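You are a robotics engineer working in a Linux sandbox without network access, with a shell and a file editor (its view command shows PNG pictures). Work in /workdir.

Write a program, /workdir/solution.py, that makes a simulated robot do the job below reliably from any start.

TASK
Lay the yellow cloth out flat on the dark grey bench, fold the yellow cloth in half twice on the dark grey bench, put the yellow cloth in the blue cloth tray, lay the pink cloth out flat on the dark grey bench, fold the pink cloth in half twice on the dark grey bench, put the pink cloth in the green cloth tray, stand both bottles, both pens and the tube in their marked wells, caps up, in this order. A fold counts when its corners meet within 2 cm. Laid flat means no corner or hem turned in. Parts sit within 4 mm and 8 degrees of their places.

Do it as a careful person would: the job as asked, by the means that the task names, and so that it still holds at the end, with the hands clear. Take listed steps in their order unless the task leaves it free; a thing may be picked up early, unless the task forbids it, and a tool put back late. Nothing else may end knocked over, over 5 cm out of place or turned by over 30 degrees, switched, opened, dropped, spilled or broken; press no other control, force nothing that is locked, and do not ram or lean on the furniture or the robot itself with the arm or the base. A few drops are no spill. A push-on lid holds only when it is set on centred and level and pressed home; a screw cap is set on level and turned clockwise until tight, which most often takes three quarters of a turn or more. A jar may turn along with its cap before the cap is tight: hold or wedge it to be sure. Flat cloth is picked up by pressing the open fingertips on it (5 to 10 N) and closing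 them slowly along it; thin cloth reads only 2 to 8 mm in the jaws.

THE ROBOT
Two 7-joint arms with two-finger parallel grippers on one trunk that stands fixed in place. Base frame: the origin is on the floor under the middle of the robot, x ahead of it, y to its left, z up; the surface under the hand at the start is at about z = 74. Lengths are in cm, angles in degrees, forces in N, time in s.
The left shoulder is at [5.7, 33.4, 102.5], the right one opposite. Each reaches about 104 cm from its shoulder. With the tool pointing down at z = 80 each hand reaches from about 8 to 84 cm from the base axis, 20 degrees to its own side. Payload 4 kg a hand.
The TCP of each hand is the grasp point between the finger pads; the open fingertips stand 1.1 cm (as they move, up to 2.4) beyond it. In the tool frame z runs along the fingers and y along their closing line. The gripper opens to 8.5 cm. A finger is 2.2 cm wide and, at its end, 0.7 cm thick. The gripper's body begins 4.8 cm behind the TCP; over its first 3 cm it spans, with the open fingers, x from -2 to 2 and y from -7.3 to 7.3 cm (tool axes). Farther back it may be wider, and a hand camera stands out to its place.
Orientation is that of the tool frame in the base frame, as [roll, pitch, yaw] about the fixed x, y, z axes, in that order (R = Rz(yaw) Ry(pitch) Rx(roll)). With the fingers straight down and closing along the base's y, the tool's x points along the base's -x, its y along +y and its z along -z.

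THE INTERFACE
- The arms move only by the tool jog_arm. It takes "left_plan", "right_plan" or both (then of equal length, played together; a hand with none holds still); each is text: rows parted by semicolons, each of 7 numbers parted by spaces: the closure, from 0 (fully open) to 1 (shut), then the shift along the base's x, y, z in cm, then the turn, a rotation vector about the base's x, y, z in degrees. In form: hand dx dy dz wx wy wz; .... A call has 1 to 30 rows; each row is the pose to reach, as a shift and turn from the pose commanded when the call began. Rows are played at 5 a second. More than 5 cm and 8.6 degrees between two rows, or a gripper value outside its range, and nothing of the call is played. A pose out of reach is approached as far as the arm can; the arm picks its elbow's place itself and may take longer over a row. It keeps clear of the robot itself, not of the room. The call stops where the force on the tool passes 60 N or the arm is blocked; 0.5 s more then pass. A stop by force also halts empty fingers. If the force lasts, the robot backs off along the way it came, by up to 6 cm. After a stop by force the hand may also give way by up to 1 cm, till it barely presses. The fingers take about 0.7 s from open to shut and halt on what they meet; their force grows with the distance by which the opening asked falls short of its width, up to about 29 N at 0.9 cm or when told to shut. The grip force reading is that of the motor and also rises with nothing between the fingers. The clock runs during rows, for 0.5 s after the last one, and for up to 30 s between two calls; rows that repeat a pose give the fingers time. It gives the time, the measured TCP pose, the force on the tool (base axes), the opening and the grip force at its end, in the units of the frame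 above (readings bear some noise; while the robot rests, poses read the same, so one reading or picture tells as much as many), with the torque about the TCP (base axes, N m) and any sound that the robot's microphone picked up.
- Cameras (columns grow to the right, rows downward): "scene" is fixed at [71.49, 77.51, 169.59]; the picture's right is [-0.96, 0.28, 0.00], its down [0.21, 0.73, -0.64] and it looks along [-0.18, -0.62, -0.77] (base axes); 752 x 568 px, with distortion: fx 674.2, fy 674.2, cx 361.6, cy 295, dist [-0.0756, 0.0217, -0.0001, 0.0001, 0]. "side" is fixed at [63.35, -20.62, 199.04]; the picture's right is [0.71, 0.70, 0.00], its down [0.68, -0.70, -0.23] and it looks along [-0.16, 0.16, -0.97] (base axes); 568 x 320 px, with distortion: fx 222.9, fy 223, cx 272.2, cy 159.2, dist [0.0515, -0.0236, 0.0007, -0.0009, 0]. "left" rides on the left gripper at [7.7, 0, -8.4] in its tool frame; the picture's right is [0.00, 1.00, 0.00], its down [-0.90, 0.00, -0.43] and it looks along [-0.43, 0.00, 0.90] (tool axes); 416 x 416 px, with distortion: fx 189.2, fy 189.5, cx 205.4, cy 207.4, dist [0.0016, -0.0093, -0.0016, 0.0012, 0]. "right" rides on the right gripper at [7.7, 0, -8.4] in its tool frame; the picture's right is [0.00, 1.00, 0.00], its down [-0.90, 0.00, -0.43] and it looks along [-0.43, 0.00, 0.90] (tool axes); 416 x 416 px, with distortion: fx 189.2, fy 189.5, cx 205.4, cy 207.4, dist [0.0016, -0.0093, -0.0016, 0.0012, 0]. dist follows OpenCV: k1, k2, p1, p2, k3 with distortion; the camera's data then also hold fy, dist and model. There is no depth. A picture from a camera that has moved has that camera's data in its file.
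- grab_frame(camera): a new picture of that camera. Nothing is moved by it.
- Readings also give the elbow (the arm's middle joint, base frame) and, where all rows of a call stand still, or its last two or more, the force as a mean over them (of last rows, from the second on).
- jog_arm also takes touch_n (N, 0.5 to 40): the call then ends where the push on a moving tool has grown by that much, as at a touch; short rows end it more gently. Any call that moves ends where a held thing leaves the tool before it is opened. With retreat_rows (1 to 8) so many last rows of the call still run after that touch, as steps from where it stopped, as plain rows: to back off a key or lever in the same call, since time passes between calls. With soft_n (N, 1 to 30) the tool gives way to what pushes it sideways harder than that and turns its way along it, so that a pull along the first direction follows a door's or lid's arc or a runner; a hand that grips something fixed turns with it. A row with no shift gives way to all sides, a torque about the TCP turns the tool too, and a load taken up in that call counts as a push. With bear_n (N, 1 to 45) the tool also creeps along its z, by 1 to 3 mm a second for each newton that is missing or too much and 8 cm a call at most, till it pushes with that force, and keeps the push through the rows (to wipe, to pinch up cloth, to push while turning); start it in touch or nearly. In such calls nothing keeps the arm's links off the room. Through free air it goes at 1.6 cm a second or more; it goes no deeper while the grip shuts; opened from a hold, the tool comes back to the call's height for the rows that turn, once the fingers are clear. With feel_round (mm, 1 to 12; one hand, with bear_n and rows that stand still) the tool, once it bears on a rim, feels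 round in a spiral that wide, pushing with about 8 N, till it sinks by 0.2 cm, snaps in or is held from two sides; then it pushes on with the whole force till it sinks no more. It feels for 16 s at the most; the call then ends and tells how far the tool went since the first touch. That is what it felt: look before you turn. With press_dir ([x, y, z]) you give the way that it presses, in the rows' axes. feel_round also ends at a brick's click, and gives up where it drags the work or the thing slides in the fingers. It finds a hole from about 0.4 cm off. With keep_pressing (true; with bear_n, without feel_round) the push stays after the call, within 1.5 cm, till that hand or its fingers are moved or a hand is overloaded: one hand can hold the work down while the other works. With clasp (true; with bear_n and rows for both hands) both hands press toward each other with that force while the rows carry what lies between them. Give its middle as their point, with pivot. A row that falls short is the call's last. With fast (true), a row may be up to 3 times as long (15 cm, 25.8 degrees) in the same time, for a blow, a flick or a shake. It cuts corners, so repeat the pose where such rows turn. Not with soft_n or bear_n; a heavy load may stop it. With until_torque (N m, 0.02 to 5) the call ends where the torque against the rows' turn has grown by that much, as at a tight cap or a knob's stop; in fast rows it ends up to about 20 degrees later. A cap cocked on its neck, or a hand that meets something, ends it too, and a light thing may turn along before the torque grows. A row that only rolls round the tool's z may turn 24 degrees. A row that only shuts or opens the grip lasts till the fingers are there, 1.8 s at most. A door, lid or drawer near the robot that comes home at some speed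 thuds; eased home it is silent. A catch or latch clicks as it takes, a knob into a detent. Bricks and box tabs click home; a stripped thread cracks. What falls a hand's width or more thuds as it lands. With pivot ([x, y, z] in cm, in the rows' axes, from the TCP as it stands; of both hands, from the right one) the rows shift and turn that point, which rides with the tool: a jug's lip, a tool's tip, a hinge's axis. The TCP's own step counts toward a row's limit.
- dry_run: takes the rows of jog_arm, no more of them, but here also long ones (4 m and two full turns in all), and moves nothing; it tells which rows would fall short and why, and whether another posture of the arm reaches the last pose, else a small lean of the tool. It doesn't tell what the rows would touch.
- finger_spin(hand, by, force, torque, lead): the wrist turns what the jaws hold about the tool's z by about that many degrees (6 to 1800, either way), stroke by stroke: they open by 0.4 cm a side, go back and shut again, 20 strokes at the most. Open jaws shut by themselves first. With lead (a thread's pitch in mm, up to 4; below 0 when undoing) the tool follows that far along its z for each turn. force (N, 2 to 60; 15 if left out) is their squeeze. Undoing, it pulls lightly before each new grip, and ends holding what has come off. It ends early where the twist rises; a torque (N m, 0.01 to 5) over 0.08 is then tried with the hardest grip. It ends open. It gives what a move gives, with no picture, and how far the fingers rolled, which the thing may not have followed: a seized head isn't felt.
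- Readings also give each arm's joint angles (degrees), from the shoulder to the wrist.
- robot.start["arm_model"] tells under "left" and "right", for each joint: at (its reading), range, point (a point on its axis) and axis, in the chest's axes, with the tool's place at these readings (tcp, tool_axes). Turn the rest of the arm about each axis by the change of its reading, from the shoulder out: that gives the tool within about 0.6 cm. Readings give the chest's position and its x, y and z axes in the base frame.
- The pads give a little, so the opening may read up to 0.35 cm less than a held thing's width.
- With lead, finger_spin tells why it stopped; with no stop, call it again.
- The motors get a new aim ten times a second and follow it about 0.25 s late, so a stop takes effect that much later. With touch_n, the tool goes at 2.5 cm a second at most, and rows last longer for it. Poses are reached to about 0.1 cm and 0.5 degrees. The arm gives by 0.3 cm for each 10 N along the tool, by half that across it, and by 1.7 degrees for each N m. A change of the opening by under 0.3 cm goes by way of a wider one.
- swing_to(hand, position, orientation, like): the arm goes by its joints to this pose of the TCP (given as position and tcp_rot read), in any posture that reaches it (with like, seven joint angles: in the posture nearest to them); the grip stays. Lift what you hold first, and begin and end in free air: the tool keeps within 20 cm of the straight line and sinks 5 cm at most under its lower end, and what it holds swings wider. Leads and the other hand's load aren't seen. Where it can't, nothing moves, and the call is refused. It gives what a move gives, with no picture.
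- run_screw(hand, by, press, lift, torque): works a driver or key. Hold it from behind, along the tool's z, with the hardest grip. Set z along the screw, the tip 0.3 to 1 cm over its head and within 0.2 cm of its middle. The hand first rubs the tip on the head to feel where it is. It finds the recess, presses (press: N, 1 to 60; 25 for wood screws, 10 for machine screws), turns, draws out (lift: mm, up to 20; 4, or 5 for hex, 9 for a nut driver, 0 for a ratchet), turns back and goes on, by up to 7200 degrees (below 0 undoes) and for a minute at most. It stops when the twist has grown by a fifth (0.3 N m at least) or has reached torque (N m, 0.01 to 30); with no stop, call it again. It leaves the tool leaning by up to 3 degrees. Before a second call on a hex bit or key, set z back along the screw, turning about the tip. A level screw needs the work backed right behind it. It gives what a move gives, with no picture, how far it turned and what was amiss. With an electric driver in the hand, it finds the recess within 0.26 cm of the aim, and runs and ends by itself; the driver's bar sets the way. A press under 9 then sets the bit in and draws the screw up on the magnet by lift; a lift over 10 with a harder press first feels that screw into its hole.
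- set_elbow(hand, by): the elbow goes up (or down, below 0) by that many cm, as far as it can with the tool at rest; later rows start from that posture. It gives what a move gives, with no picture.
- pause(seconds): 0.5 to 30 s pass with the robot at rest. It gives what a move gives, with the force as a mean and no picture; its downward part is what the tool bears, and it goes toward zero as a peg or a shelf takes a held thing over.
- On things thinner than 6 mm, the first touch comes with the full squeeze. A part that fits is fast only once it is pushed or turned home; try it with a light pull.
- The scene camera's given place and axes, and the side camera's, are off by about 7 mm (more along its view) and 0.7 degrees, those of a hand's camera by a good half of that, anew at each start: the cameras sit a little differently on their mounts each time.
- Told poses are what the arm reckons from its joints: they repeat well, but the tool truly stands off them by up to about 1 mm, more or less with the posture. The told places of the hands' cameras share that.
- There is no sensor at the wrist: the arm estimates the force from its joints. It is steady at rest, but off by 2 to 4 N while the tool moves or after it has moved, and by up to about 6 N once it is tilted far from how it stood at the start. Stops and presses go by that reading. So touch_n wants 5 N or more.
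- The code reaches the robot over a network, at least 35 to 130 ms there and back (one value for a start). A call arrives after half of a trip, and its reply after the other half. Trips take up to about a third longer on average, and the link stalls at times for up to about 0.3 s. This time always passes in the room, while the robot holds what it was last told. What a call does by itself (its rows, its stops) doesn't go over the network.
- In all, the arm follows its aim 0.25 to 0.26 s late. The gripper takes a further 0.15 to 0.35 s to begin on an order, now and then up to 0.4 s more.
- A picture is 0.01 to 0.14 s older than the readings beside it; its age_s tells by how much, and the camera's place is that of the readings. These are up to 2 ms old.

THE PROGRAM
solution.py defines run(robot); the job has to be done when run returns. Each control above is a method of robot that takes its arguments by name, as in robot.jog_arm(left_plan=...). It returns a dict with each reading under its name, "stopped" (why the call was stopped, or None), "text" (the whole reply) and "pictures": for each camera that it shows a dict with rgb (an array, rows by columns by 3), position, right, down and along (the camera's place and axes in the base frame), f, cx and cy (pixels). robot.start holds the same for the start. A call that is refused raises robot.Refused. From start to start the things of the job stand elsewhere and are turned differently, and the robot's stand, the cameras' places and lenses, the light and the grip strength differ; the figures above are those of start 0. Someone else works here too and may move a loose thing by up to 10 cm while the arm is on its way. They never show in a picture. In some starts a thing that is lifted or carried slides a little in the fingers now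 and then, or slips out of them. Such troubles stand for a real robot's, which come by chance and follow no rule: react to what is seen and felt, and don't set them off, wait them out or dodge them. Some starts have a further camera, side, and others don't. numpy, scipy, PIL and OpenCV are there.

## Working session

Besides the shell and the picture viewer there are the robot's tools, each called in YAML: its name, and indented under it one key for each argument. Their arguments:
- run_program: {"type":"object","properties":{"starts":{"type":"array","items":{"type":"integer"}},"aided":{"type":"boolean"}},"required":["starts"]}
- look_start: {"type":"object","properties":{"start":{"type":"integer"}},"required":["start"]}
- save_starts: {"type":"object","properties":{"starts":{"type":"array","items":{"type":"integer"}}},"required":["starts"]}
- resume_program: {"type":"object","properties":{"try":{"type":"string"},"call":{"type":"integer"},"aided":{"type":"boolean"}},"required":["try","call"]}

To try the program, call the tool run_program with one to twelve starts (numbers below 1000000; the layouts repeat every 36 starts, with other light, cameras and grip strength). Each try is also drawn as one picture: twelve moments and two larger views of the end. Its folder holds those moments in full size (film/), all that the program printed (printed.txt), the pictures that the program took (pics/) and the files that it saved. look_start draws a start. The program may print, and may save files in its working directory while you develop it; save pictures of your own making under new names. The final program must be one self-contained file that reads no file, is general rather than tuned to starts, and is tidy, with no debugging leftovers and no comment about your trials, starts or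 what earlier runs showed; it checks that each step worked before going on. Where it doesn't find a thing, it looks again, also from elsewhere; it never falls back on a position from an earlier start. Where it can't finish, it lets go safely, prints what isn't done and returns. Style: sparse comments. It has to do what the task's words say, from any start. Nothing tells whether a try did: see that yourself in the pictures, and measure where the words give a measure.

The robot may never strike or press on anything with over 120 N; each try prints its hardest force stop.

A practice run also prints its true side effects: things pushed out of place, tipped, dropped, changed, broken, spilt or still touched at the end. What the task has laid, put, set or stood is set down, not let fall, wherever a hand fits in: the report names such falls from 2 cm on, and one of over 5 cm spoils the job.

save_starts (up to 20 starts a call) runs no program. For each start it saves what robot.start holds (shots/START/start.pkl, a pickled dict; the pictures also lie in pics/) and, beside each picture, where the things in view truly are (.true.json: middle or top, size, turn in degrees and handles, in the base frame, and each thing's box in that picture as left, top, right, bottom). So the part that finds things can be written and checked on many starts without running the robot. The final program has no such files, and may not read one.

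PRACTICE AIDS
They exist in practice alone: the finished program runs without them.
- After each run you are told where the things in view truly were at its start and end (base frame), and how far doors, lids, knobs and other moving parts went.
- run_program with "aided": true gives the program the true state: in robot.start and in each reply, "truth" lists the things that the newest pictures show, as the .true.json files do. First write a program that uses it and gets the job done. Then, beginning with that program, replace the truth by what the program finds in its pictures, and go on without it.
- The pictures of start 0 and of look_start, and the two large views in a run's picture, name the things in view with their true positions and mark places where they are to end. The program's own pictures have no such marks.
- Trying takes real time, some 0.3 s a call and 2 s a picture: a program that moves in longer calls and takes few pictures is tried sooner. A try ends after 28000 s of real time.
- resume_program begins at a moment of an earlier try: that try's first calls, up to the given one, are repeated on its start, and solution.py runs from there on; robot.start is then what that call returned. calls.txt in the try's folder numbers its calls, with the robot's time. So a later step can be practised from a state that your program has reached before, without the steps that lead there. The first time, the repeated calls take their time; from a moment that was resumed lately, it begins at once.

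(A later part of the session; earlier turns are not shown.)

run_program:
  starts: [38,45,53,6,8,10,12,15,19,22,27,31]
  aided: true

```text
start 38: the program ran to its end; ended at 1495 s after 650 calls; force stops 0; side effects: none; picture: runs/054_start38/film.png
truly, at the start (base frame, cm): yellow cloth middle [70.2, 3.2, 75.9], its own corners [[61.8, 5.7, 74.1], [63.1, -2.3, 74.1], [79.7, 3.2, 74.1], [70.7, 10.0, 74.1]], 31% lying open; dark grey bench top [63.8, -8.0, 74.0], turned -90.0 degrees; blue cloth tray top [64.3, -39.5, 74.4], turned -90.0 degrees; pink cloth middle [64.9, -18.8, 75.6], its own corners [[56.0, -24.4, 74.1], [63.0, -20.6, 74.1], [76.4, -24.4, 74.1], [68.7, -17.5, 77.2]], 33% lying open; green cloth tray top [41.8, -39.5, 74.4], turned -90.0 degrees; kit block middle [56.2, 26.3, 75.5], turned -105.0 degrees; alcohol bottle middle [49.0, 8.4, 78.7], turned -139.0 degrees; cleaner bottle middle [35.7, 34.6, 78.7], turned -167.0 degrees; swab tube middle [40.6, 9.5, 78.1], turned -112.0 degrees; flux pen middle [40.7, 19.0, 74.8], turned 5.0 degrees; oil pen middle [35.9, 24.7, 74.8], turned 0.0 degrees; green cloth tray middle [41.8, -39.5, 75.2], turned -90.0 degrees; blue cloth tray middle [64.3, -39.5, 75.2], turned -90.0 degrees
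truly, at the end (base frame, cm): yellow cloth middle [64.6, -39.3, 74.8], its own corners [[71.2, -33.1, 74.5], [70.7, -33.1, 75.7], [70.7, -32.7, 74.9], [71.1, -32.6, 74.7]], 27% lying open; dark grey bench top [63.8, -8.0, 74.0], turned -90.0 degrees; blue cloth tray top [64.3, -39.5, 74.4], turned -90.0 degrees; pink cloth middle [51.9, -10.7, 74.4], its own corners [[58.7, -23.8, 74.3], [58.7, 1.2, 74.3], [57.4, 3.5, 74.8], [58.9, -23.1, 74.1]], 49% lying open; green cloth tray top [41.8, -39.5, 74.4], turned -90.0 degrees; kit block middle [56.2, 26.3, 75.5], turned -105.0 degrees; alcohol bottle middle [48.8, 10.9, 78.7], turned -139.0 degrees; cleaner bottle middle [35.7, 34.6, 78.7], turned -167.0 degrees; swab tube middle [33.8, 10.9, 78.1], turned -112.0 degrees; flux pen middle [40.7, 19.0, 74.8], turned 5.0 degrees; oil pen middle [35.9, 24.7, 74.8], turned 0.0 degrees; green cloth tray middle [41.8, -39.5, 75.2], turned -90.0 degrees; blue cloth tray middle [64.3, -39.5, 75.2], turned -90.0 degrees; tissue box middle [93.3, -32.0, 76.7], turned -91.0 degrees
Stopped: time. Not done: the pink cloth, the alcohol bottle, the cleaner bottle, the flux pen, the oil pen, the swab tube.
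The hands could not be cleared: time.

start 45: the program ran to its end; ended at 1369 s after 599 calls; force stops 0; side effects: green tray was pushed out of place; blue tray was pushed out of place; picture: runs/054_start45/film.png
truly, at the start (base frame, cm): yellow cloth middle [69.2, 7.9, 75.9], its own corners [[60.2, 10.2, 74.1], [60.4, 3.1, 74.1], [75.5, 7.5, 74.1], [69.4, 15.3, 75.0]], 30% lying open; dark grey bench top [63.8, -3.0, 74.0], turned -90.0 degrees; blue cloth tray top [64.3, -34.5, 74.4], turned -90.0 degrees; pink cloth middle [63.1, -13.4, 75.7], its own corners [[55.3, -18.7, 74.1], [62.1, -15.5, 74.1], [73.7, -15.3, 74.1], [62.1, -16.5, 76.3]], 28% lying open; green cloth tray top [41.8, -34.5, 74.4], turned -90.0 degrees; kit block middle [66.4, 34.6, 75.5], turned 72.0 degrees; alcohol bottle middle [30.6, 30.6, 78.7], turned -1.0 degrees; cleaner bottle middle [52.9, 31.7, 78.7], turned -92.0 degrees; swab tube middle [37.5, 2.4, 78.1], turned -60.0 degrees; flux pen middle [54.2, 17.3, 74.8], turned 17.0 degrees; oil pen middle [37.1, 22.3, 74.8], turned -3.0 degrees; green cloth tray middle [41.8, -34.5, 75.2], turned -90.0 degrees; blue cloth tray middle [64.3, -34.5, 75.2], turned -90.0 degrees
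truly, at the end (base frame, cm): yellow cloth middle [50.5, -3.2, 74.4], its own corners [[56.8, 3.5, 74.9], [56.7, 3.8, 74.2], [57.0, 3.6, 74.1], [57.7, 1.7, 74.1]], 28% lying open; dark grey bench top [63.8, -3.0, 74.0], turned -90.0 degrees; blue cloth tray top [64.1, -42.0, 74.4], turned -94.0 degrees; pink cloth middle [84.0, -14.1, 75.8], its own corners [[78.1, -5.6, 74.1], [80.3, -14.3, 74.1], [84.3, -20.5, 74.1], [83.8, -17.8, 76.0]], 23% lying open; green cloth tray top [64.4, -57.1, 76.1], turned -81.0 degrees; kit block middle [66.4, 34.6, 75.5], turned 72.0 degrees; alcohol bottle middle [30.6, 30.6, 78.7], turned -1.0 degrees; cleaner bottle middle [52.9, 31.7, 78.7], turned -92.0 degrees; swab tube middle [55.3, 21.7, 78.1], turned -60.0 degrees; flux pen middle [46.4, 28.4, 74.8], turned 17.0 degrees; oil pen middle [38.5, 26.3, 74.8], turned -4.0 degrees; black test lead middle [42.1, 59.5, 74.3]; black plug middle [55.4, 56.3, 74.6], turned -90.0 degrees; blue cloth tray middle [64.1, -42.0, 75.2], turned -94.0 degrees; black plug middle [55.4, 62.7, 74.6], turned -90.0 degrees; green cloth tray middle [64.4, -57.3, 77.0], turned -81.0 degrees
Trying again: the blue tray was not found.
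Trying again: the blue tray was not found.
Trying again: the blue tray was not found.
Stopped: the yellow cloth would not lie flat and fold neatly into its tray. Not done: the yellow cloth, the pink cloth, the alcohol bottle, the cleaner bottle, the flux pen, the oil pen, the swab tube.

start 53: the program ran to its end; ended at 1502 s after 689 calls; force stops 0; side effects: none; picture: runs/054_start53/film.png
truly, at the start (base frame, cm): yellow cloth middle [60.2, 1.7, 75.8], its own corners [[51.7, 4.0, 74.1], [54.0, -3.2, 75.3], [69.8, 0.2, 74.1], [61.8, 10.0, 74.2]], 31% lying open; dark grey bench top [58.8, -8.0, 74.0], turned -90.0 degrees; blue cloth tray top [59.3, -39.5, 74.4], turned -90.0 degrees; pink cloth middle [67.1, -15.8, 75.7], its own corners [[58.2, -19.4, 74.1], [65.4, -17.8, 74.1], [75.2, -24.9, 74.1], [63.6, -20.1, 75.3]], 31% lying open; green cloth tray top [36.8, -39.5, 74.4], turned -90.0 degrees; kit block middle [70.8, 20.2, 75.5], turned 0.0 degrees; alcohol bottle middle [36.6, 35.8, 78.7], turned 76.0 degrees; cleaner bottle middle [48.0, 31.8, 78.7], turned -3.0 degrees; swab tube middle [41.5, 6.4, 78.1], turned 61.0 degrees; flux pen middle [35.0, 18.2, 74.8], turned 2.0 degrees; oil pen middle [26.6, 23.9, 74.8], turned 7.0 degrees; green cloth tray middle [36.8, -39.5, 75.2], turned -90.0 degrees; blue cloth tray middle [59.3, -39.5, 75.2], turned -90.0 degrees
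truly, at the end (base frame, cm): yellow cloth middle [58.9, -38.6, 74.8], its own corners [[52.4, -31.9, 74.6], [52.4, -32.1, 74.5], [52.2, -32.7, 74.5], [53.1, -32.4, 75.0]], 27% lying open; dark grey bench top [58.8, -8.0, 74.0], turned -90.0 degrees; blue cloth tray top [59.3, -39.5, 74.4], turned -90.0 degrees; pink cloth middle [37.0, -38.6, 74.8], its own corners [[31.4, -31.3, 75.7], [31.5, -31.4, 74.6], [31.6, -31.4, 74.5], [30.8, -32.1, 74.5]], 27% lying open; green cloth tray top [36.8, -39.5, 74.4], turned -90.0 degrees; kit block middle [70.8, 20.2, 75.5], turned 0.0 degrees; alcohol bottle middle [65.4, 22.8, 79.2], turned 76.0 degrees; cleaner bottle middle [70.9, 22.9, 79.2], turned -3.0 degrees; swab tube middle [43.1, 11.4, 78.1], turned 61.0 degrees; flux pen middle [68.2, 17.8, 80.7], turned 38.0 degrees; oil pen middle [73.8, 17.7, 80.7], turned -67.0 degrees; green cloth tray middle [36.8, -39.5, 75.2], turned -90.0 degrees; black test lead middle [37.1, 54.5, 74.3]; black plug middle [50.4, 51.3, 74.6], turned -90.0 degrees; blue cloth tray middle [59.3, -39.5, 75.2], turned -90.0 degrees; black plug middle [50.4, 57.7, 74.6], turned -90.0 degrees
Stopped: the swab tube could not be picked up. Not done: the swab tube.

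start 6: the program ran to its end; ended at 1505 s after 640 calls; force stops 0; side effects: none; picture: runs/054_start6/film.png
truly, at the start (base frame, cm): yellow cloth middle [66.9, 9.9, 75.8], its own corners [[58.5, 12.6, 74.1], [59.7, 2.8, 74.1], [75.3, 12.4, 74.1], [66.4, 17.6, 74.4]], 33% lying open; dark grey bench top [63.8, 2.0, 74.0], turned -90.0 degrees; blue cloth tray top [64.3, -29.5, 74.4], turned -90.0 degrees; pink cloth middle [71.6, -7.5, 75.6], its own corners [[63.5, -12.0, 74.1], [70.4, -9.9, 74.1], [82.0, -14.6, 74.1], [66.3, -9.4, 77.2]], 30% lying open; green cloth tray top [41.8, -29.5, 74.4], turned -90.0 degrees; kit block middle [68.0, 33.6, 75.5], turned 8.0 degrees; alcohol bottle middle [45.4, 14.0, 78.7], turned 15.0 degrees; cleaner bottle middle [52.8, 43.0, 78.7], turned -9.0 degrees; swab tube middle [43.6, 23.6, 78.1], turned 7.0 degrees; flux pen middle [49.7, 30.3, 74.8], turned 18.0 degrees; oil pen middle [37.5, 39.3, 74.8], turned 27.0 degrees; green cloth tray middle [41.8, -29.5, 75.2], turned -90.0 degrees; blue cloth tray middle [64.3, -29.5, 75.2], turned -90.0 degrees
truly, at the end (base frame, cm): yellow cloth middle [64.7, -29.0, 74.8], its own corners [[71.0, -22.9, 74.5], [71.2, -22.7, 75.6], [71.4, -22.5, 75.3], [70.7, -22.4, 75.0]], 27% lying open; dark grey bench top [63.8, 2.0, 74.0], turned -90.0 degrees; blue cloth tray top [64.3, -29.5, 74.4], turned -90.0 degrees; pink cloth middle [53.9, 0.0, 74.5], its own corners [[41.4, 14.0, 74.1], [50.0, 1.0, 74.2], [65.9, -14.8, 74.4], [64.1, 11.6, 74.1]], 78% lying open; green cloth tray top [41.8, -29.5, 74.4], turned -90.0 degrees; kit block middle [68.0, 33.6, 75.5], turned 8.0 degrees; alcohol bottle middle [35.7, 21.3, 78.7], turned 15.0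 degrees; cleaner bottle middle [52.8, 43.0, 78.7], turned -9.0 degrees; swab tube middle [43.6, 23.6, 78.1], turned 7.0 degrees; flux pen middle [49.7, 30.3, 74.8], turned 18.0 degrees; oil pen middle [37.5, 39.3, 74.8], turned 27.0 degrees; blue cloth tray middle [64.3, -29.5, 75.2], turned -90.0 degrees; tissue box middle [93.3, -22.0, 76.7], turned -91.0 degrees; green cloth tray middle [41.8, -29.5, 75.2], turned -90.0 degrees
Stopped: time. Not done: the pink cloth, the alcohol bottle, the cleaner bottle, the flux pen, the oil pen, the swab tube.
The hands could not be cleared: time.

start 8: the program ran to its end; ended at 933 s after 441 calls; force stops 0; side effects: none; picture: runs/054_start8/film.png
truly, at the start (base frame, cm): yellow cloth middle [72.7, 1.2, 76.0], its own corners [[64.4, 4.4, 74.1], [70.1, -2.5, 74.1], [79.4, 3.2, 74.1], [72.3, 8.1, 75.3]], 30% lying open; dark grey bench top [63.8, -8.0, 74.0], turned -90.0 degrees; blue cloth tray top [64.3, -39.5, 74.4], turned -90.0 degrees; pink cloth middle [64.7, -21.2, 75.3], its own corners [[54.9, -24.2, 74.1], [67.2, -29.3, 74.6], [78.5, -24.4, 74.1], [66.4, -25.8, 74.1]], 34% lying open; green cloth tray top [41.8, -39.5, 74.4], turned -90.0 degrees; kit block middle [69.3, 22.4, 75.5], turned 69.0 degrees; alcohol bottle middle [31.5, 23.5, 78.7], turned -11.0 degrees; cleaner bottle middle [44.8, 1.8, 78.7], turned -17.0 degrees; swab tube middle [38.6, 36.0, 78.1], turned 178.0 degrees; flux pen middle [46.2, 28.0, 74.8], turned 31.0 degrees; oil pen middle [47.0, 13.2, 74.8], turned -16.0 degrees; green cloth tray middle [41.8, -39.5, 75.2], turned -90.0 degrees; blue cloth tray middle [64.3, -39.5, 75.2], turned -90.0 degrees
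truly, at the end (base frame, cm): yellow cloth middle [63.6, -32.2, 74.8], its own corners [[69.9, -25.5, 74.7], [70.1, -25.4, 74.8], [69.8, -25.6, 75.3], [69.7, -26.0, 74.5]], 27% lying open; dark grey bench top [63.8, -8.0, 74.0], turned -90.0 degrees; blue cloth tray top [63.3, -33.1, 74.4], turned -89.0 degrees; pink cloth middle [42.1, -38.7, 74.8], its own corners [[48.9, -33.2, 74.5], [48.5, -32.2, 74.5], [48.9, -32.2, 74.6], [49.0, -32.7, 74.9]], 26% lying open; green cloth tray top [41.8, -39.5, 74.4], turned -90.0 degrees; kit block middle [69.3, 22.4, 75.5], turned 70.0 degrees; alcohol bottle middle [65.0, 18.1, 79.2], turned -10.0 degrees; cleaner bottle middle [66.9, 23.4, 79.2], turned -17.0 degrees; swab tube middle [68.8, 28.4, 78.6], turned 178.0 degrees; flux pen middle [70.6, 19.0, 80.7], turned -51.0 degrees; oil pen middle [72.8, 24.5, 80.7], turned -85.0 degrees; green cloth tray middle [41.8, -39.5, 75.2], turned -90.0 degrees; black test lead middle [42.1, 54.5, 74.3]; black plug middle [55.4, 51.3, 74.6], turned -90.0 degrees; blue cloth tray middle [63.3, -33.1, 75.2], turned -89.0 degrees; black plug middle [55.4, 57.7, 74.6], turned -90.0 degrees

start 10: the program ran to its end; ended at 1129 s after 508 calls; force stops 0; side effects: none; picture: runs/054_start10/film.png
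truly, at the start (base frame, cm): yellow cloth middle [53.5, 5.2, 75.5], its own corners [[44.1, 6.6, 74.1], [47.3, -1.2, 74.1], [59.1, 6.2, 74.1], [53.7, 14.2, 74.3]], 34% lying open; dark grey bench top [53.8, -3.0, 74.0], turned -90.0 degrees; blue cloth tray top [54.3, -34.5, 74.4], turned -90.0 degrees; pink cloth middle [52.4, -12.8, 75.9], its own corners [[42.5, -16.1, 74.1], [51.1, -13.9, 74.1], [61.8, -18.3, 74.1], [51.2, -17.3, 75.3]], 29% lying open; green cloth tray top [31.8, -34.5, 74.4], turned -90.0 degrees; kit block middle [48.6, 28.4, 75.5], turned 165.0 degrees; alcohol bottle middle [25.8, 41.9, 78.7], turned 117.0 degrees; cleaner bottle middle [28.9, 0.9, 78.7], turned -157.0 degrees; swab tube middle [30.9, 12.3, 78.1], turned -18.0 degrees; flux pen middle [34.6, 28.6, 74.8], turned 16.0 degrees; oil pen middle [25.7, 21.9, 74.8], turned -14.0 degrees; blue cloth tray middle [54.3, -34.5, 75.2], turned -90.0 degrees; green cloth tray middle [31.8, -34.5, 75.2], turned -90.0 degrees; tissue box middle [83.3, -27.0, 76.7], turned -91.0 degrees
truly, at the end (base frame, cm): yellow cloth middle [54.1, -34.2, 74.8], its own corners [[48.0, -27.2, 75.0], [47.7, -28.0, 74.5], [48.0, -27.5, 74.5], [48.2, -27.2, 74.8]], 27% lying open; dark grey bench top [53.8, -3.0, 74.0], turned -90.0 degrees; blue cloth tray top [54.3, -34.5, 74.4], turned -90.0 degrees; pink cloth middle [31.3, -34.1, 74.8], its own corners [[24.6, -27.4, 74.9], [25.0, -27.6, 74.5], [24.7, -28.3, 74.5], [24.7, -27.7, 75.4]], 27% lying open; green cloth tray top [31.8, -34.6, 74.4], turned -90.0 degrees; kit block middle [48.6, 28.4, 75.5], turned 165.0 degrees; alcohol bottle middle [53.3, 24.5, 79.2], turned 118.0 degrees; cleaner bottle middle [47.9, 26.0, 79.2], turned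 -157.0 degrees; swab tube middle [42.6, 27.4, 78.6], turned -18.0 degrees; flux pen middle [51.9, 29.9, 80.7], turned -67.0 degrees; oil pen middle [46.3, 31.6, 80.7], turned -66.0 degrees; green cloth tray middle [31.8, -34.6, 75.2], turned -90.0 degrees; blue cloth tray middle [54.3, -34.5, 75.2], turned -90.0 degrees; black plug middle [45.4, 56.3, 74.6], turned -90.0 degrees; black test lead middle [32.1, 59.5, 74.3]; right test fixture middle [59.6, 64.5, 80.6], turned -90.0 degrees

start 12: the program ran to its end; ended at 754 s after 313 calls; force stops 0; side effects: none; picture: runs/054_start12/film.png
truly, at the start (base frame, cm): yellow cloth middle [66.0, -1.6, 75.9], its own corners [[56.6, 0.0, 74.1], [63.9, -7.2, 74.1], [71.3, 2.6, 74.1], [63.7, 6.5, 74.2]], 31% lying open; dark grey bench top [58.8, -13.0, 74.0], turned -90.0 degrees; blue cloth tray top [59.3, -44.5, 74.4], turned -90.0 degrees; pink cloth middle [64.2, -21.2, 75.7], its own corners [[53.8, -22.5, 74.1], [62.8, -22.6, 74.1], [72.2, -30.1, 74.3], [63.6, -24.1, 75.0]], 30% lying open; green cloth tray top [36.8, -44.5, 74.4], turned -90.0 degrees; kit block middle [68.6, 21.8, 75.5], turned -5.0 degrees; alcohol bottle middle [44.6, 6.4, 78.7], turned 11.0 degrees; cleaner bottle middle [54.5, 23.6, 78.7], turned 74.0 degrees; swab tube middle [46.4, -1.3, 78.1], turned 65.0 degrees; flux pen middle [43.3, 19.3, 74.8], turned 13.0 degrees; oil pen middle [38.2, 24.7, 74.8], turned 0.0 degrees; blue cloth tray middle [59.3, -44.5, 75.2], turned -90.0 degrees; green cloth tray middle [36.8, -44.5, 75.2], turned -90.0 degrees
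truly, at the end (base frame, cm): yellow cloth middle [46.5, -15.3, 74.2], its own corners [[40.2, -1.2, 74.1], [40.3, -2.1, 74.3], [39.9, -29.2, 74.3], [40.1, -29.0, 74.1]], 51% lying open; dark grey bench top [58.8, -13.0, 74.0], turned -90.0 degrees; blue cloth tray top [59.3, -44.5, 74.4], turned -90.0 degrees; pink cloth middle [80.6, -21.0, 76.1], its own corners [[79.0, -12.5, 74.3], [82.7, -17.7, 74.1], [85.0, -26.4, 74.1], [79.2, -27.7, 74.1]], 23% lying open; green cloth tray top [36.8, -44.5, 74.4], turned -90.0 degrees; kit block middle [68.6, 21.8, 75.5], turned -5.0 degrees; alcohol bottle middle [44.6, 6.4, 78.7], turned 11.0 degrees; cleaner bottle middle [54.5, 23.6, 78.7], turned 74.0 degrees; swab tube middle [53.1, 9.1, 78.1], turned 65.0 degrees; flux pen middle [43.3, 19.3, 74.8], turned 13.0 degrees; oil pen middle [38.2, 24.7, 74.8], turned 0.0 degrees; green cloth tray middle [36.8, -44.5, 75.2], turned -90.0 degrees; black test lead middle [37.1, 49.5, 74.3]; black plug middle [50.4, 46.3, 74.6], turned -90.0 degrees; black plug middle [50.4, 52.7, 74.6], turned -90.0 degrees; blue cloth tray middle [59.3, -44.5, 75.2], turned -90.0 degrees
Stopped: it found no way there; nothing moved. Not done: the yellow cloth, the pink cloth, the alcohol bottle, the cleaner bottle, the flux pen, the oil pen, the swab tube.

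start 15: the program ran to its end; ended at 1337 s after 535 calls; force stops 0; side effects: none; picture: runs/054_start15/film.png
truly, at the start (base frame, cm): yellow cloth middle [74.4, 4.6, 75.8], its own corners [[66.4, 6.1, 74.1], [73.8, -1.2, 74.1], [81.3, 8.9, 74.1], [70.9, 12.5, 74.1]], 29% lying open; dark grey bench top [68.8, -8.0, 74.0], turned -90.0 degrees; blue cloth tray top [69.3, -39.5, 74.4], turned -90.0 degrees; pink cloth middle [67.8, -13.3, 75.7], its own corners [[59.5, -16.9, 74.1], [66.4, -14.7, 74.1], [76.0, -21.0, 74.1], [67.7, -16.4, 74.7]], 29% lying open; green cloth tray top [46.8, -39.5, 74.4], turned -90.0 degrees; kit block middle [67.5, 25.6, 75.5], turned 141.0 degrees; alcohol bottle middle [58.9, 2.2, 78.7], turned -92.0 degrees; cleaner bottle middle [49.3, 13.8, 78.7], turned 112.0 degrees; swab tube middle [39.6, 12.6, 78.1], turned 64.0 degrees; flux pen middle [46.0, 29.8, 74.8], turned 13.0 degrees; oil pen middle [38.7, 27.6, 74.8], turned 21.0 degrees; green cloth tray middle [46.8, -39.5, 75.2], turned -90.0 degrees; blue cloth tray middle [69.3, -39.5, 75.2], turned -90.0 degrees
truly, at the end (base frame, cm): yellow cloth middle [55.9, -12.8, 74.9], its own corners [[53.6, -1.5, 74.1], [54.6, -2.6, 75.4], [58.3, -24.8, 74.1], [66.8, -24.6, 75.1]], 43% lying open; dark grey bench top [68.8, -8.0, 74.0], turned -90.0 degrees; blue cloth tray top [69.3, -39.5, 74.4], turned -90.0 degrees; pink cloth middle [90.1, -14.4, 76.5], its own corners [[82.2, -11.2, 74.9], [92.2, -10.9, 74.1], [86.9, -19.0, 74.1], [89.9, -22.7, 74.1]], 23% lying open; green cloth tray top [46.8, -39.5, 74.4], turned -90.0 degrees; kit block middle [67.5, 25.6, 75.5], turned 141.0 degrees; alcohol bottle middle [58.5, 11.3, 78.7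], turned -92.0 degrees; cleaner bottle middle [49.3, 13.8, 78.7], turned 112.0 degrees; swab tube middle [39.6, 12.6, 78.1], turned 64.0 degrees; flux pen middle [46.0, 29.8, 74.8], turned 13.0 degrees; oil pen middle [38.7, 27.6, 74.8], turned 21.0 degrees; green cloth tray middle [46.8, -39.5, 75.2], turned -90.0 degrees; black test lead middle [47.1, 54.5, 74.3]; black plug middle [60.3, 51.3, 74.6], turned -90.0 degrees; black plug middle [60.3, 57.7, 74.6], turned -90.0 degrees; blue cloth tray middle [69.3, -39.5, 75.2], turned -90.0 degrees
Stopped: the yellow cloth would not lie flat and fold neatly into its tray. Not done: the yellow cloth, the pink cloth, the alcohol bottle, the cleaner bottle, the flux pen, the oil pen, the swab tube.

start 19: the program ran to its end; ended at 1180 s after 523 calls; force stops 0; side effects: none; picture: runs/054_start19/film.png
truly, at the start (base frame, cm): yellow cloth middle [55.2, 1.7, 75.8], its own corners [[46.7, 4.0, 74.1], [49.0, -3.2, 75.3], [64.8, 0.2, 74.1], [56.8, 10.0, 74.2]], 31% lying open; dark grey bench top [53.8, -8.0, 74.0], turned -90.0 degrees; blue cloth tray top [54.3, -39.5, 74.4], turned -90.0 degrees; pink cloth middle [58.3, -16.7, 75.7], its own corners [[49.0, -20.7, 74.1], [56.4, -18.8, 74.1], [68.7, -21.6, 74.1], [57.3, -20.6, 76.2]], 31% lying open; green cloth tray top [31.8, -39.5, 74.4], turned -90.0 degrees; kit block middle [60.6, 19.5, 75.5], turned -4.0 degrees; alcohol bottle middle [36.9, 18.3, 78.7], turned 101.0 degrees; cleaner bottle middle [43.3, 25.1, 78.7], turned 37.0 degrees; swab tube middle [31.0, 28.7, 78.1], turned 94.0 degrees; flux pen middle [30.7, 17.7, 74.8], turned -11.0 degrees; oil pen middle [25.7, 21.6, 74.8], turned -2.0 degrees; blue cloth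 tray middle [54.3, -39.5, 75.2], turned -90.0 degrees; green cloth tray middle [31.8, -39.5, 75.2], turned -90.0 degrees
truly, at the end (base frame, cm): yellow cloth middle [53.7, -38.9, 74.8], its own corners [[47.0, -32.8, 74.5], [47.4, -32.1, 74.7], [47.2, -32.0, 74.8], [47.3, -32.8, 75.7]], 27% lying open; dark grey bench top [53.8, -8.0, 74.0], turned -90.0 degrees; blue cloth tray top [54.3, -39.5, 74.4], turned -90.0 degrees; pink cloth middle [32.2, -38.3, 74.9], its own corners [[26.4, -30.9, 74.5], [30.3, -32.2, 75.1], [27.1, -30.3, 75.5], [27.7, -30.3, 75.3]], 27% lying open; green cloth tray top [31.8, -39.5, 74.4], turned -90.0 degrees; kit block middle [60.6, 19.5, 75.5], turned -4.0 degrees; alcohol bottle middle [55.5, 22.4, 79.2], turned 102.0 degrees; cleaner bottle middle [61.0, 21.9, 79.2], turned 36.0 degrees; swab tube middle [66.5, 21.6, 78.6], turned 110.0 degrees; flux pen middle [57.7, 17.1, 80.7], turned 21.0 degrees; oil pen middle [63.4, 16.7, 80.7], turned -66.0 degrees; green cloth tray middle [31.8, -39.5, 75.2], turned -90.0 degrees; black plug middle [45.4, 51.3, 74.6], turned -90.0 degrees; blue cloth tray middle [54.3, -39.5, 75.2], turned -90.0 degrees; black test lead middle [32.1, 54.5, 74.3]; black plug middle [45.4, 57.7, 74.6], turned -90.0 degrees

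start 22: the program ran to its end; ended at 618 s after 275 calls; force stops 0; side effects: pink cloth on the floor; picture: runs/054_start22/film.png
truly, at the start (base frame, cm): yellow cloth middle [64.6, 10.0, 75.6], its own corners [[55.2, 12.3, 74.1], [56.8, 5.3, 74.1], [71.1, 10.2, 74.1], [66.3, 19.8, 74.1]], 36% lying open; dark grey bench top [58.8, 2.0, 74.0], turned -90.0 degrees; blue cloth tray top [59.3, -29.5, 74.4], turned -90.0 degrees; pink cloth middle [65.9, -9.3, 75.8], its own corners [[56.0, -13.0, 74.1], [63.3, -11.0, 74.1], [76.9, -12.1, 74.1], [63.7, -13.9, 76.3]], 26% lying open; green cloth tray top [36.8, -29.5, 74.4], turned -90.0 degrees; kit block middle [67.1, 36.7, 75.5], turned 48.0 degrees; alcohol bottle middle [31.3, 21.3, 78.7], turned 82.0 degrees; cleaner bottle middle [39.4, 11.2, 78.7], turned 143.0 degrees; swab tube middle [42.4, 41.7, 78.1], turned -159.0 degrees; flux pen middle [45.6, 31.8, 74.8], turned 34.0 degrees; oil pen middle [37.6, 23.6, 74.8], turned -8.0 degrees; blue cloth tray middle [59.3, -29.5, 75.2], turned -90.0 degrees; green cloth tray middle [36.8, -29.5, 75.2], turned -90.0 degrees; black plug middle [50.4, 61.3, 74.6], turned -90.0 degrees; tissue box middle [88.3, -22.0, 76.7], turned -91.0 degrees
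truly, at the end (base frame, cm): yellow cloth middle [59.2, -29.1, 74.8], its own corners [[53.1, -22.4, 74.7], [52.9, -22.6, 74.6], [52.6, -22.8, 74.5], [53.0, -22.7, 75.0]], 26% lying open; dark grey bench top [58.8, 2.0, 74.0], turned -90.0 degrees; blue cloth tray top [59.3, -29.5, 74.4], turned -90.0 degrees; pink cloth middle [13.7, -33.9, 1.2], its own corners [[16.7, -22.7, 0.6], [7.4, -45.8, 0.1], [7.9, -31.8, 0.3], [16.6, -34.7, 0.1]], 35% lying open; green cloth tray top [36.8, -29.5, 74.4], turned -90.0 degrees; kit block middle [67.1, 36.7, 75.5], turned 48.0 degrees; alcohol bottle middle [31.3, 21.3, 78.7], turned 82.0 degrees; cleaner bottle middle [45.6, 20.9, 78.7], turned 143.0 degrees; swab tube middle [42.4, 41.7, 78.1], turned -159.0 degrees; flux pen middle [45.6, 31.8, 74.8], turned 34.0 degrees; oil pen middle [33.4, 34.4, 74.8], turned -9.0 degrees; green cloth tray middle [36.8, -29.5, 75.2], turned -90.0 degrees; blue cloth tray middle [59.3, -29.5, 75.2], turned -90.0 degrees; black plug middle [50.4, 61.3, 74.6], turned -90.0 degrees; black test lead middle [37.1, 64.5, 74.3]; black plug middle [50.4, 67.7, 74.6], turned -90.0 degrees
Stopped: the pink cloth was not found. Not done: the pink cloth, the alcohol bottle, the cleaner bottle, the flux pen, the oil pen, the swab tube.

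start 27: the program ran to its end; ended at 1506 s after 665 calls; force stops 0; side effects: none; picture: runs/054_start27/film.png
truly, at the start (base frame, cm): yellow cloth middle [72.8, 0.4, 75.7], its own corners [[63.9, 1.6, 74.1], [65.7, -4.6, 74.3], [79.8, -0.4, 74.1], [73.2, 9.1, 74.1]], 33% lying open; dark grey bench top [63.8, -8.0, 74.0], turned -90.0 degrees; blue cloth tray top [64.3, -39.5, 74.4], turned -90.0 degrees; pink cloth middle [66.3, -18.5, 75.7], its own corners [[57.7, -22.6, 74.1], [64.7, -20.4, 74.1], [76.1, -24.1, 74.1], [66.6, -22.5, 75.1]], 29% lying open; green cloth tray top [41.8, -39.5, 74.4], turned -90.0 degrees; kit block middle [56.0, 25.2, 75.5], turned -105.0 degrees; alcohol bottle middle [52.2, 11.5, 78.7], turned 141.0 degrees; cleaner bottle middle [37.5, 7.1, 78.7], turned -80.0 degrees; swab tube middle [38.1, 32.2, 78.1], turned 142.0 degrees; flux pen middle [42.5, 24.6, 74.8], turned -1.0 degrees; oil pen middle [32.5, 20.6, 74.8], turned 6.0 degrees; green cloth tray middle [41.8, -39.5, 75.2], turned -90.0 degrees; blue cloth tray middle [64.3, -39.5, 75.2], turned -90.0 degrees; black plug middle [55.4, 51.3, 74.6], turned -90.0 degrees; black test lead middle [42.1, 54.5, 74.3]
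truly, at the end (base frame, cm): yellow cloth middle [64.4, -38.9, 74.8], its own corners [[70.7, -32.4, 75.0], [70.8, -32.7, 74.5], [70.9, -32.4, 74.7], [70.7, -32.5, 74.9]], 27% lying open; dark grey bench top [63.8, -8.0, 74.0], turned -90.0 degrees; blue cloth tray top [64.3, -39.5, 74.4], turned -90.0 degrees; pink cloth middle [56.6, -9.3, 74.6], its own corners [[61.8, -26.9, 74.1], [57.4, -8.7, 74.1], [61.1, 0.0, 75.3], [41.8, -10.5, 74.6]], 51% lying open; green cloth tray top [41.8, -39.5, 74.4], turned -90.0 degrees; kit block middle [56.0, 25.2, 75.5], turned -105.0 degrees; alcohol bottle middle [52.2, 11.5, 78.7], turned 141.0 degrees; cleaner bottle middle [39.9, 11.1, 78.7], turned -80.0 degrees; swab tube middle [38.1, 32.2, 78.1], turned 142.0 degrees; flux pen middle [42.5, 24.6, 74.8], turned -1.0 degrees; oil pen middle [32.5, 20.6, 74.8], turned 6.0 degrees; green cloth tray middle [41.8, -39.5, 75.2], turned -90.0 degrees; black test lead middle [42.1, 54.5, 74.3]; black plug middle [55.4, 51.3, 74.6], turned -90.0 degrees; blue cloth tray middle [64.3, -39.5, 75.2], turned -90.0 degrees; black plug middle [55.4, 57.7, 74.6], turned -90.0 degrees
Stopped: the pink cloth would not lie flat and fold neatly into its tray. Not done: the pink cloth, the alcohol bottle, the cleaner bottle, the flux pen, the oil pen, the swab tube.

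start 31: the program ran to its end; ended at 1573 s after 654 calls; force stops 0; side effects: none; picture: runs/054_start31/film.png
truly, at the start (base frame, cm): yellow cloth middle [70.8, 1.3, 76.2], its own corners [[62.2, 4.2, 74.1], [61.1, -2.6, 75.2], [79.3, 0.7, 74.1], [70.5, 9.2, 74.7]], 30% lying open; dark grey bench top [63.8, -8.0, 74.0], turned -90.0 degrees; blue cloth tray top [64.3, -39.5, 74.4], turned -90.0 degrees; pink cloth middle [63.5, -16.7, 75.6], its own corners [[54.3, -20.1, 74.1], [61.3, -19.3, 74.1], [72.9, -25.2, 74.1], [62.2, -19.8, 75.9]], 33% lying open; green cloth tray top [41.8, -39.5, 74.4], turned -90.0 degrees; kit block middle [62.2, 24.4, 75.5], turned -117.0 degrees; alcohol bottle middle [34.0, 10.4, 78.7], turned -134.0 degrees; cleaner bottle middle [35.3, 36.8, 78.7], turned 35.0 degrees; swab tube middle [50.1, 33.2, 78.1], turned -18.0 degrees; flux pen middle [42.9, 24.4, 74.8], turned -17.0 degrees; oil pen middle [48.8, 21.4, 74.8], turned 7.0 degrees; green cloth tray middle [41.8, -39.5, 75.2], turned -90.0 degrees
truly, at the end (base frame, cm): yellow cloth middle [64.4, -38.9, 74.8], its own corners [[70.7, -32.0, 74.7], [70.5, -32.0, 74.6], [70.7, -32.5, 74.5], [70.8, -32.6, 74.9]], 27% lying open; dark grey bench top [63.8, -8.0, 74.0], turned -90.0 degrees; blue cloth tray top [64.3, -39.5, 74.4], turned -90.0 degrees; pink cloth middle [45.7, -13.0, 74.2], its own corners [[34.0, 2.3, 74.1], [30.3, -24.7, 74.1], [57.8, -28.1, 74.1], [60.7, -1.2, 74.2]], 100% lying open; green cloth tray top [41.8, -39.5, 74.4], turned -90.0 degrees; kit block middle [62.2, 24.4, 75.5], turned -117.0 degrees; alcohol bottle middle [34.0, 10.4, 78.7], turned -134.0 degrees; cleaner bottle middle [35.3, 36.8, 78.7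], turned 35.0 degrees; swab tube middle [50.1, 33.2, 78.1], turned -18.0 degrees; flux pen middle [42.9, 24.4, 74.8], turned -17.0 degrees; oil pen middle [48.8, 21.4, 74.8], turned 7.0 degrees; green cloth tray middle [41.8, -39.5, 75.2], turned -90.0 degrees; blue cloth tray middle [64.3, -39.5, 75.2], turned -90.0 degrees
Stopped: time. Not done: the pink cloth, the alcohol bottle, the cleaner bottle, the flux pen, the oil pen, the swab tube.
The hands could not be cleared: time.
```

```bash
cd /workdir; cat dev/r2.py; python3 dev/r2.py 054 38 45 53 6
```

```text
import sys,re,glob,ast,numpy as np
# compact timeline per start
for d in sorted(glob.glob(f'runs/{sys.argv[1]}_start*')):
    if len(sys.argv)>2 and d.split('start')[1] not in sys.argv[2:]: continue
    out=[];n=0;t=0
    for l in open(d+'/log.txt'):
        m=re.match(r'#(\d+) \w+ \d+s t=([\d.]+)',l)
        if m: n,t=int(m[1]),float(m[2]); continue
        w=l.split()
        if not w: continue
        if w[0]=='SEEN':
            c=np.array(ast.literal_eval(l.split(' at ')[1]))
            a=int(w[3]); s=f'{a}'+('F' if 'FLAT' in l else '')+('!' if 'CUT' in l else '')
            g=lambda i,j:np.linalg.norm(c[i,:2]-c[j,:2])
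            p=min(([g(0,1),g(2,3)],[g(0,3),g(1,2)]),key=sum)
            mx=max(g(i,j) for i in range(4) for j in range(i))
            if mx<8: s+=f'(q{mx:.1f})'
            elif max(p)<8 and 300<a<480: s+=f'(h{p[0]:.1f},{p[1]:.1f})'
            out.append(s)
        elif w[0]=='ROUND': out.append('>'+(''.join('f' if x=='True' else 'p' for x in re.findall(r'True|False',l)) or 'fetch'))
        elif w[0]=='LAY': out[-1]+=('W' if w[2]=='True' else '')+('+' if w[4]=='1.0' else '-')+('X' if w[-1]=='True' else '')
        elif w[0]=='FOLD': out.append(f'\n   @{n} FOLD{1 if w[1]=="True" else 2}/{w[3]}')
        elif w[0]=='CORNER': out.append(f'c{w[1]}:{float(l.split("size")[1].split()[0]):.1f}'+('^' if float(w[-1])>0.35 else ''))
        elif w[0]=='RUNWAY': out.append('lean'+w[-1])
        elif w[0]=='EAR': out.append(f'@{n}EAR')
        elif w[0]=='CAUGHT': out.append('caught' if w[1]=='True' else 'missed')
        elif w[0]=='UNMOVED' and float(w[1])>=6: out.append('MOVED')
        elif w[0] in('CROWDED','SHORT','NOSE','STOWED','PARK'): out.append(f'{w[0]}@{n}')
        elif w[0]=='DONE': out.append(f'\n  DONE {w[2]} @{n} t={t:.0f}\n   ')
    print(d,' '.join(out),f'END@{n}')
runs/054_start38 224 PARK@36 151 PARK@47 
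  DONE the @47 t=93
    215 >pp+ 459 >ffW- 755F c0:0.2 c1:0.1 c3:1.4^ c2:0.1 @90EAR caught 755F c0:0.1 c1:0.3 c3:0.3^ c2:0.0 
   @109 FOLD1/1 lean28 386(h0.8,0.5) 
   @124 FOLD2/1 369(h1.1,0.1) 
   @138 FOLD2/1 373(h0.6,3.0) 
   @152 FOLD2/1 lean28 234 231 >pf+ 227 >pf- 296 >pp+ 274 >fp- 498 >ff+ 729 >ffW- 756F c2:0.5 c3:0.1^ c1:0.6^ c0:0.1 
   @304 FOLD1/1 lean28 381(h0.1,0.2) 
   @319 FOLD2/1 lean28 194(q0.8) NOSE@338 183(q0.6) STOWED@351 
  DONE yellow @351 t=768
    155 >fetch 238 >fp- 335 >fp+ 278 >pp- 513 >pf- 420 >pf+ 619 >ffW- 760F c3:0.0 c2:0.1^ c0:0.3 c1:0.6 
   @471 FOLD1/1 lean28 384(h0.4,0.6) 
   @486 FOLD2/1 SHORT@487 SHORT@496 SHORT@499 SHORT@500 SHORT@501 131(q7.9) 185(q7.3) >pf- 235! 235 >fp- 422 >fp+ 420 >fp+ 613 >ffW+ 731F c2:0.5 c3:0.3^ c1:0.1 c0:0.3 
   @620 FOLD1/1 lean28 382(h0.7,0.9) 
   @635 FOLD2/1 369(h0.7,2.6) 
   @649 FOLD2/1 END@650
runs/054_start45 194 PARK@36 163 PARK@47 
  DONE the @47 t=95
    212 >pp+ 241 >pp- 450 >ff+ 566 >ffW- 484 >fp+ 308 >pp+ 370 >fp- 595 >ff- 702 >pp 642 CROWDED@194 164 PARK@234 642 >ff- 746F c1:0.0^ c2:0.1 c0:0.7 c3:2.5^ @259EAR caught 755F c1:0.1^ c2:0.4 c0:0.7 c3:0.5^ 
   @278 FOLD1/1 lean28 369(h0.9,1.5) 
   @293 FOLD2/1 lean28 193(q1.6) NOSE@318 178!(q1.1) 174(q1.1) 112(q6.2) >fetch 114(q5.2) >fp- 117(q6.4) >fetch 182 >pf- 302 >pf+ 322 >fp- 349 >fp+ 378 >fp- 387 >pf+ 637 >ffW- 748F c1:0.6^ c2:0.0 c0:0.4^ c3:0.0 
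   @520 FOLD1/1 lean28 379(h0.5,0.6) 
   @535 FOLD2/1 365(h0.8,1.6) 
   @549 FOLD2/1 lean28 SHORT@565 194(q2.3) 194(q2.3) END@599
runs/054_start53 210 PARK@24 219 PARK@35 
  DONE the @35 t=69
    225 >pf+ 291 >pf- 553 >pf- 448 >fp- 459 >pf+ 594 >ffW- 744F c0:0.2 c1:0.1^ c3:2.3^ c2:0.4 @158EAR caught 739F c0:0.2 c1:0.3^ c3:1.2^ c2:0.3 @177EAR missed >ffW-X 579 >ffW+ 745F c3:0.6 c2:0.3 c0:0.3^ c1:0.4 
   @220 FOLD1/1 lean28 374(h1.1,0.5) 
   @235 FOLD2/1 lean21 189(q1.1) NOSE@254 181(q0.9) STOWED@266 
  DONE yellow @266 t=620
    225 >pp- 552 >ffW+ 726 >ffW- 732 >ffW- 746F c3:0.0 c2:0.3 c0:0.1 c1:0.8^ 
   @342 FOLD1/1 lean28 378(h0.2,0.6) 
   @357 FOLD2/1 362(h0.7,1.0) 201 >fp+ 277 >pp- 482 >ffW+ 665 >ffW- 682 >ffW- 749F c0:0.1 c3:0.0 c1:0.5^ c2:0.5 
   @484 FOLD1/1 lean28 379(h2.7,0.1) 
   @499 FOLD2/1 SHORT@500 SHORT@501 SHORT@502 366(h2.8,0.9) 
   @519 FOLD2/1 368(h2.7,1.4) 
   @533 FOLD2/1 lean21 193(q2.9) NOSE@552 176(q1.1) STOWED@564 
  DONE pink @564 t=1318
    
  DONE alcohol @582 t=1353
    
  DONE cleaner @598 t=1376
    
  DONE flux @614 t=1408
    
  DONE oil @635 t=1444
    END@689
runs/054_start6 203 PARK@24 127 PARK@35 
  DONE the @35 t=78
    227 >pp+ 505 >fp- 576 >fp+ 624 >ff- 701 >ffW+ 735F c1:0.2^ c2:0.3 c0:0.1 c3:0.0 
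   @124 FOLD1/1 lean28 372(h0.7,0.9) 
   @139 FOLD2/1 361(h0.6,0.8) 320 >fp- 469 >ffW+ 728 c0:0.0 c3:1.4 c1:0.4 c2:0.0 @207EAR missed >ffW+X 649 >ffW- 699 >ffW+ 724 >ffW- 735F c2:0.0 c3:0.8^ c1:0.3^ c0:0.3 
   @284 FOLD1/1 lean28 375(h0.3,0.3) 
   @299 FOLD2/1 364(h0.2,0.6) 
   @313 FOLD2/1 lean28 SHORT@328 189(q1.3) NOSE@333 178(q0.7) STOWED@345 
  DONE yellow @345 t=784
    128 >fetch 163 >pf- 374 >ff SHORT@375 SHORT@377- 635 >ffW+ 726F c0:0.2 c3:0.3 c1:0.0 c2:0.2 
   @419 FOLD1/1 lean28 372(h0.6,0.3) 
   @434 FOLD2/1 366(h0.8,0.1) 
   @448 FOLD2/1 365(h1.0,0.2) 
   @462 FOLD2/1 362(h1.0,0.1) 281 >fp+ 590 >ffW- 739F c0:0.0 c3:0.3^ c1:0.3 c2:0.1 
   @537 FOLD1/1 lean28 380(h0.4,0.2) 
   @552 FOLD2/1 373(h0.4,0.4) 
   @566 FOLD2/1 371(h0.4,0.2) 
   @580 FOLD2/1 369(h0.5,0.1) 185 >pp- 506 >fp+ 573 >fp END@640
```

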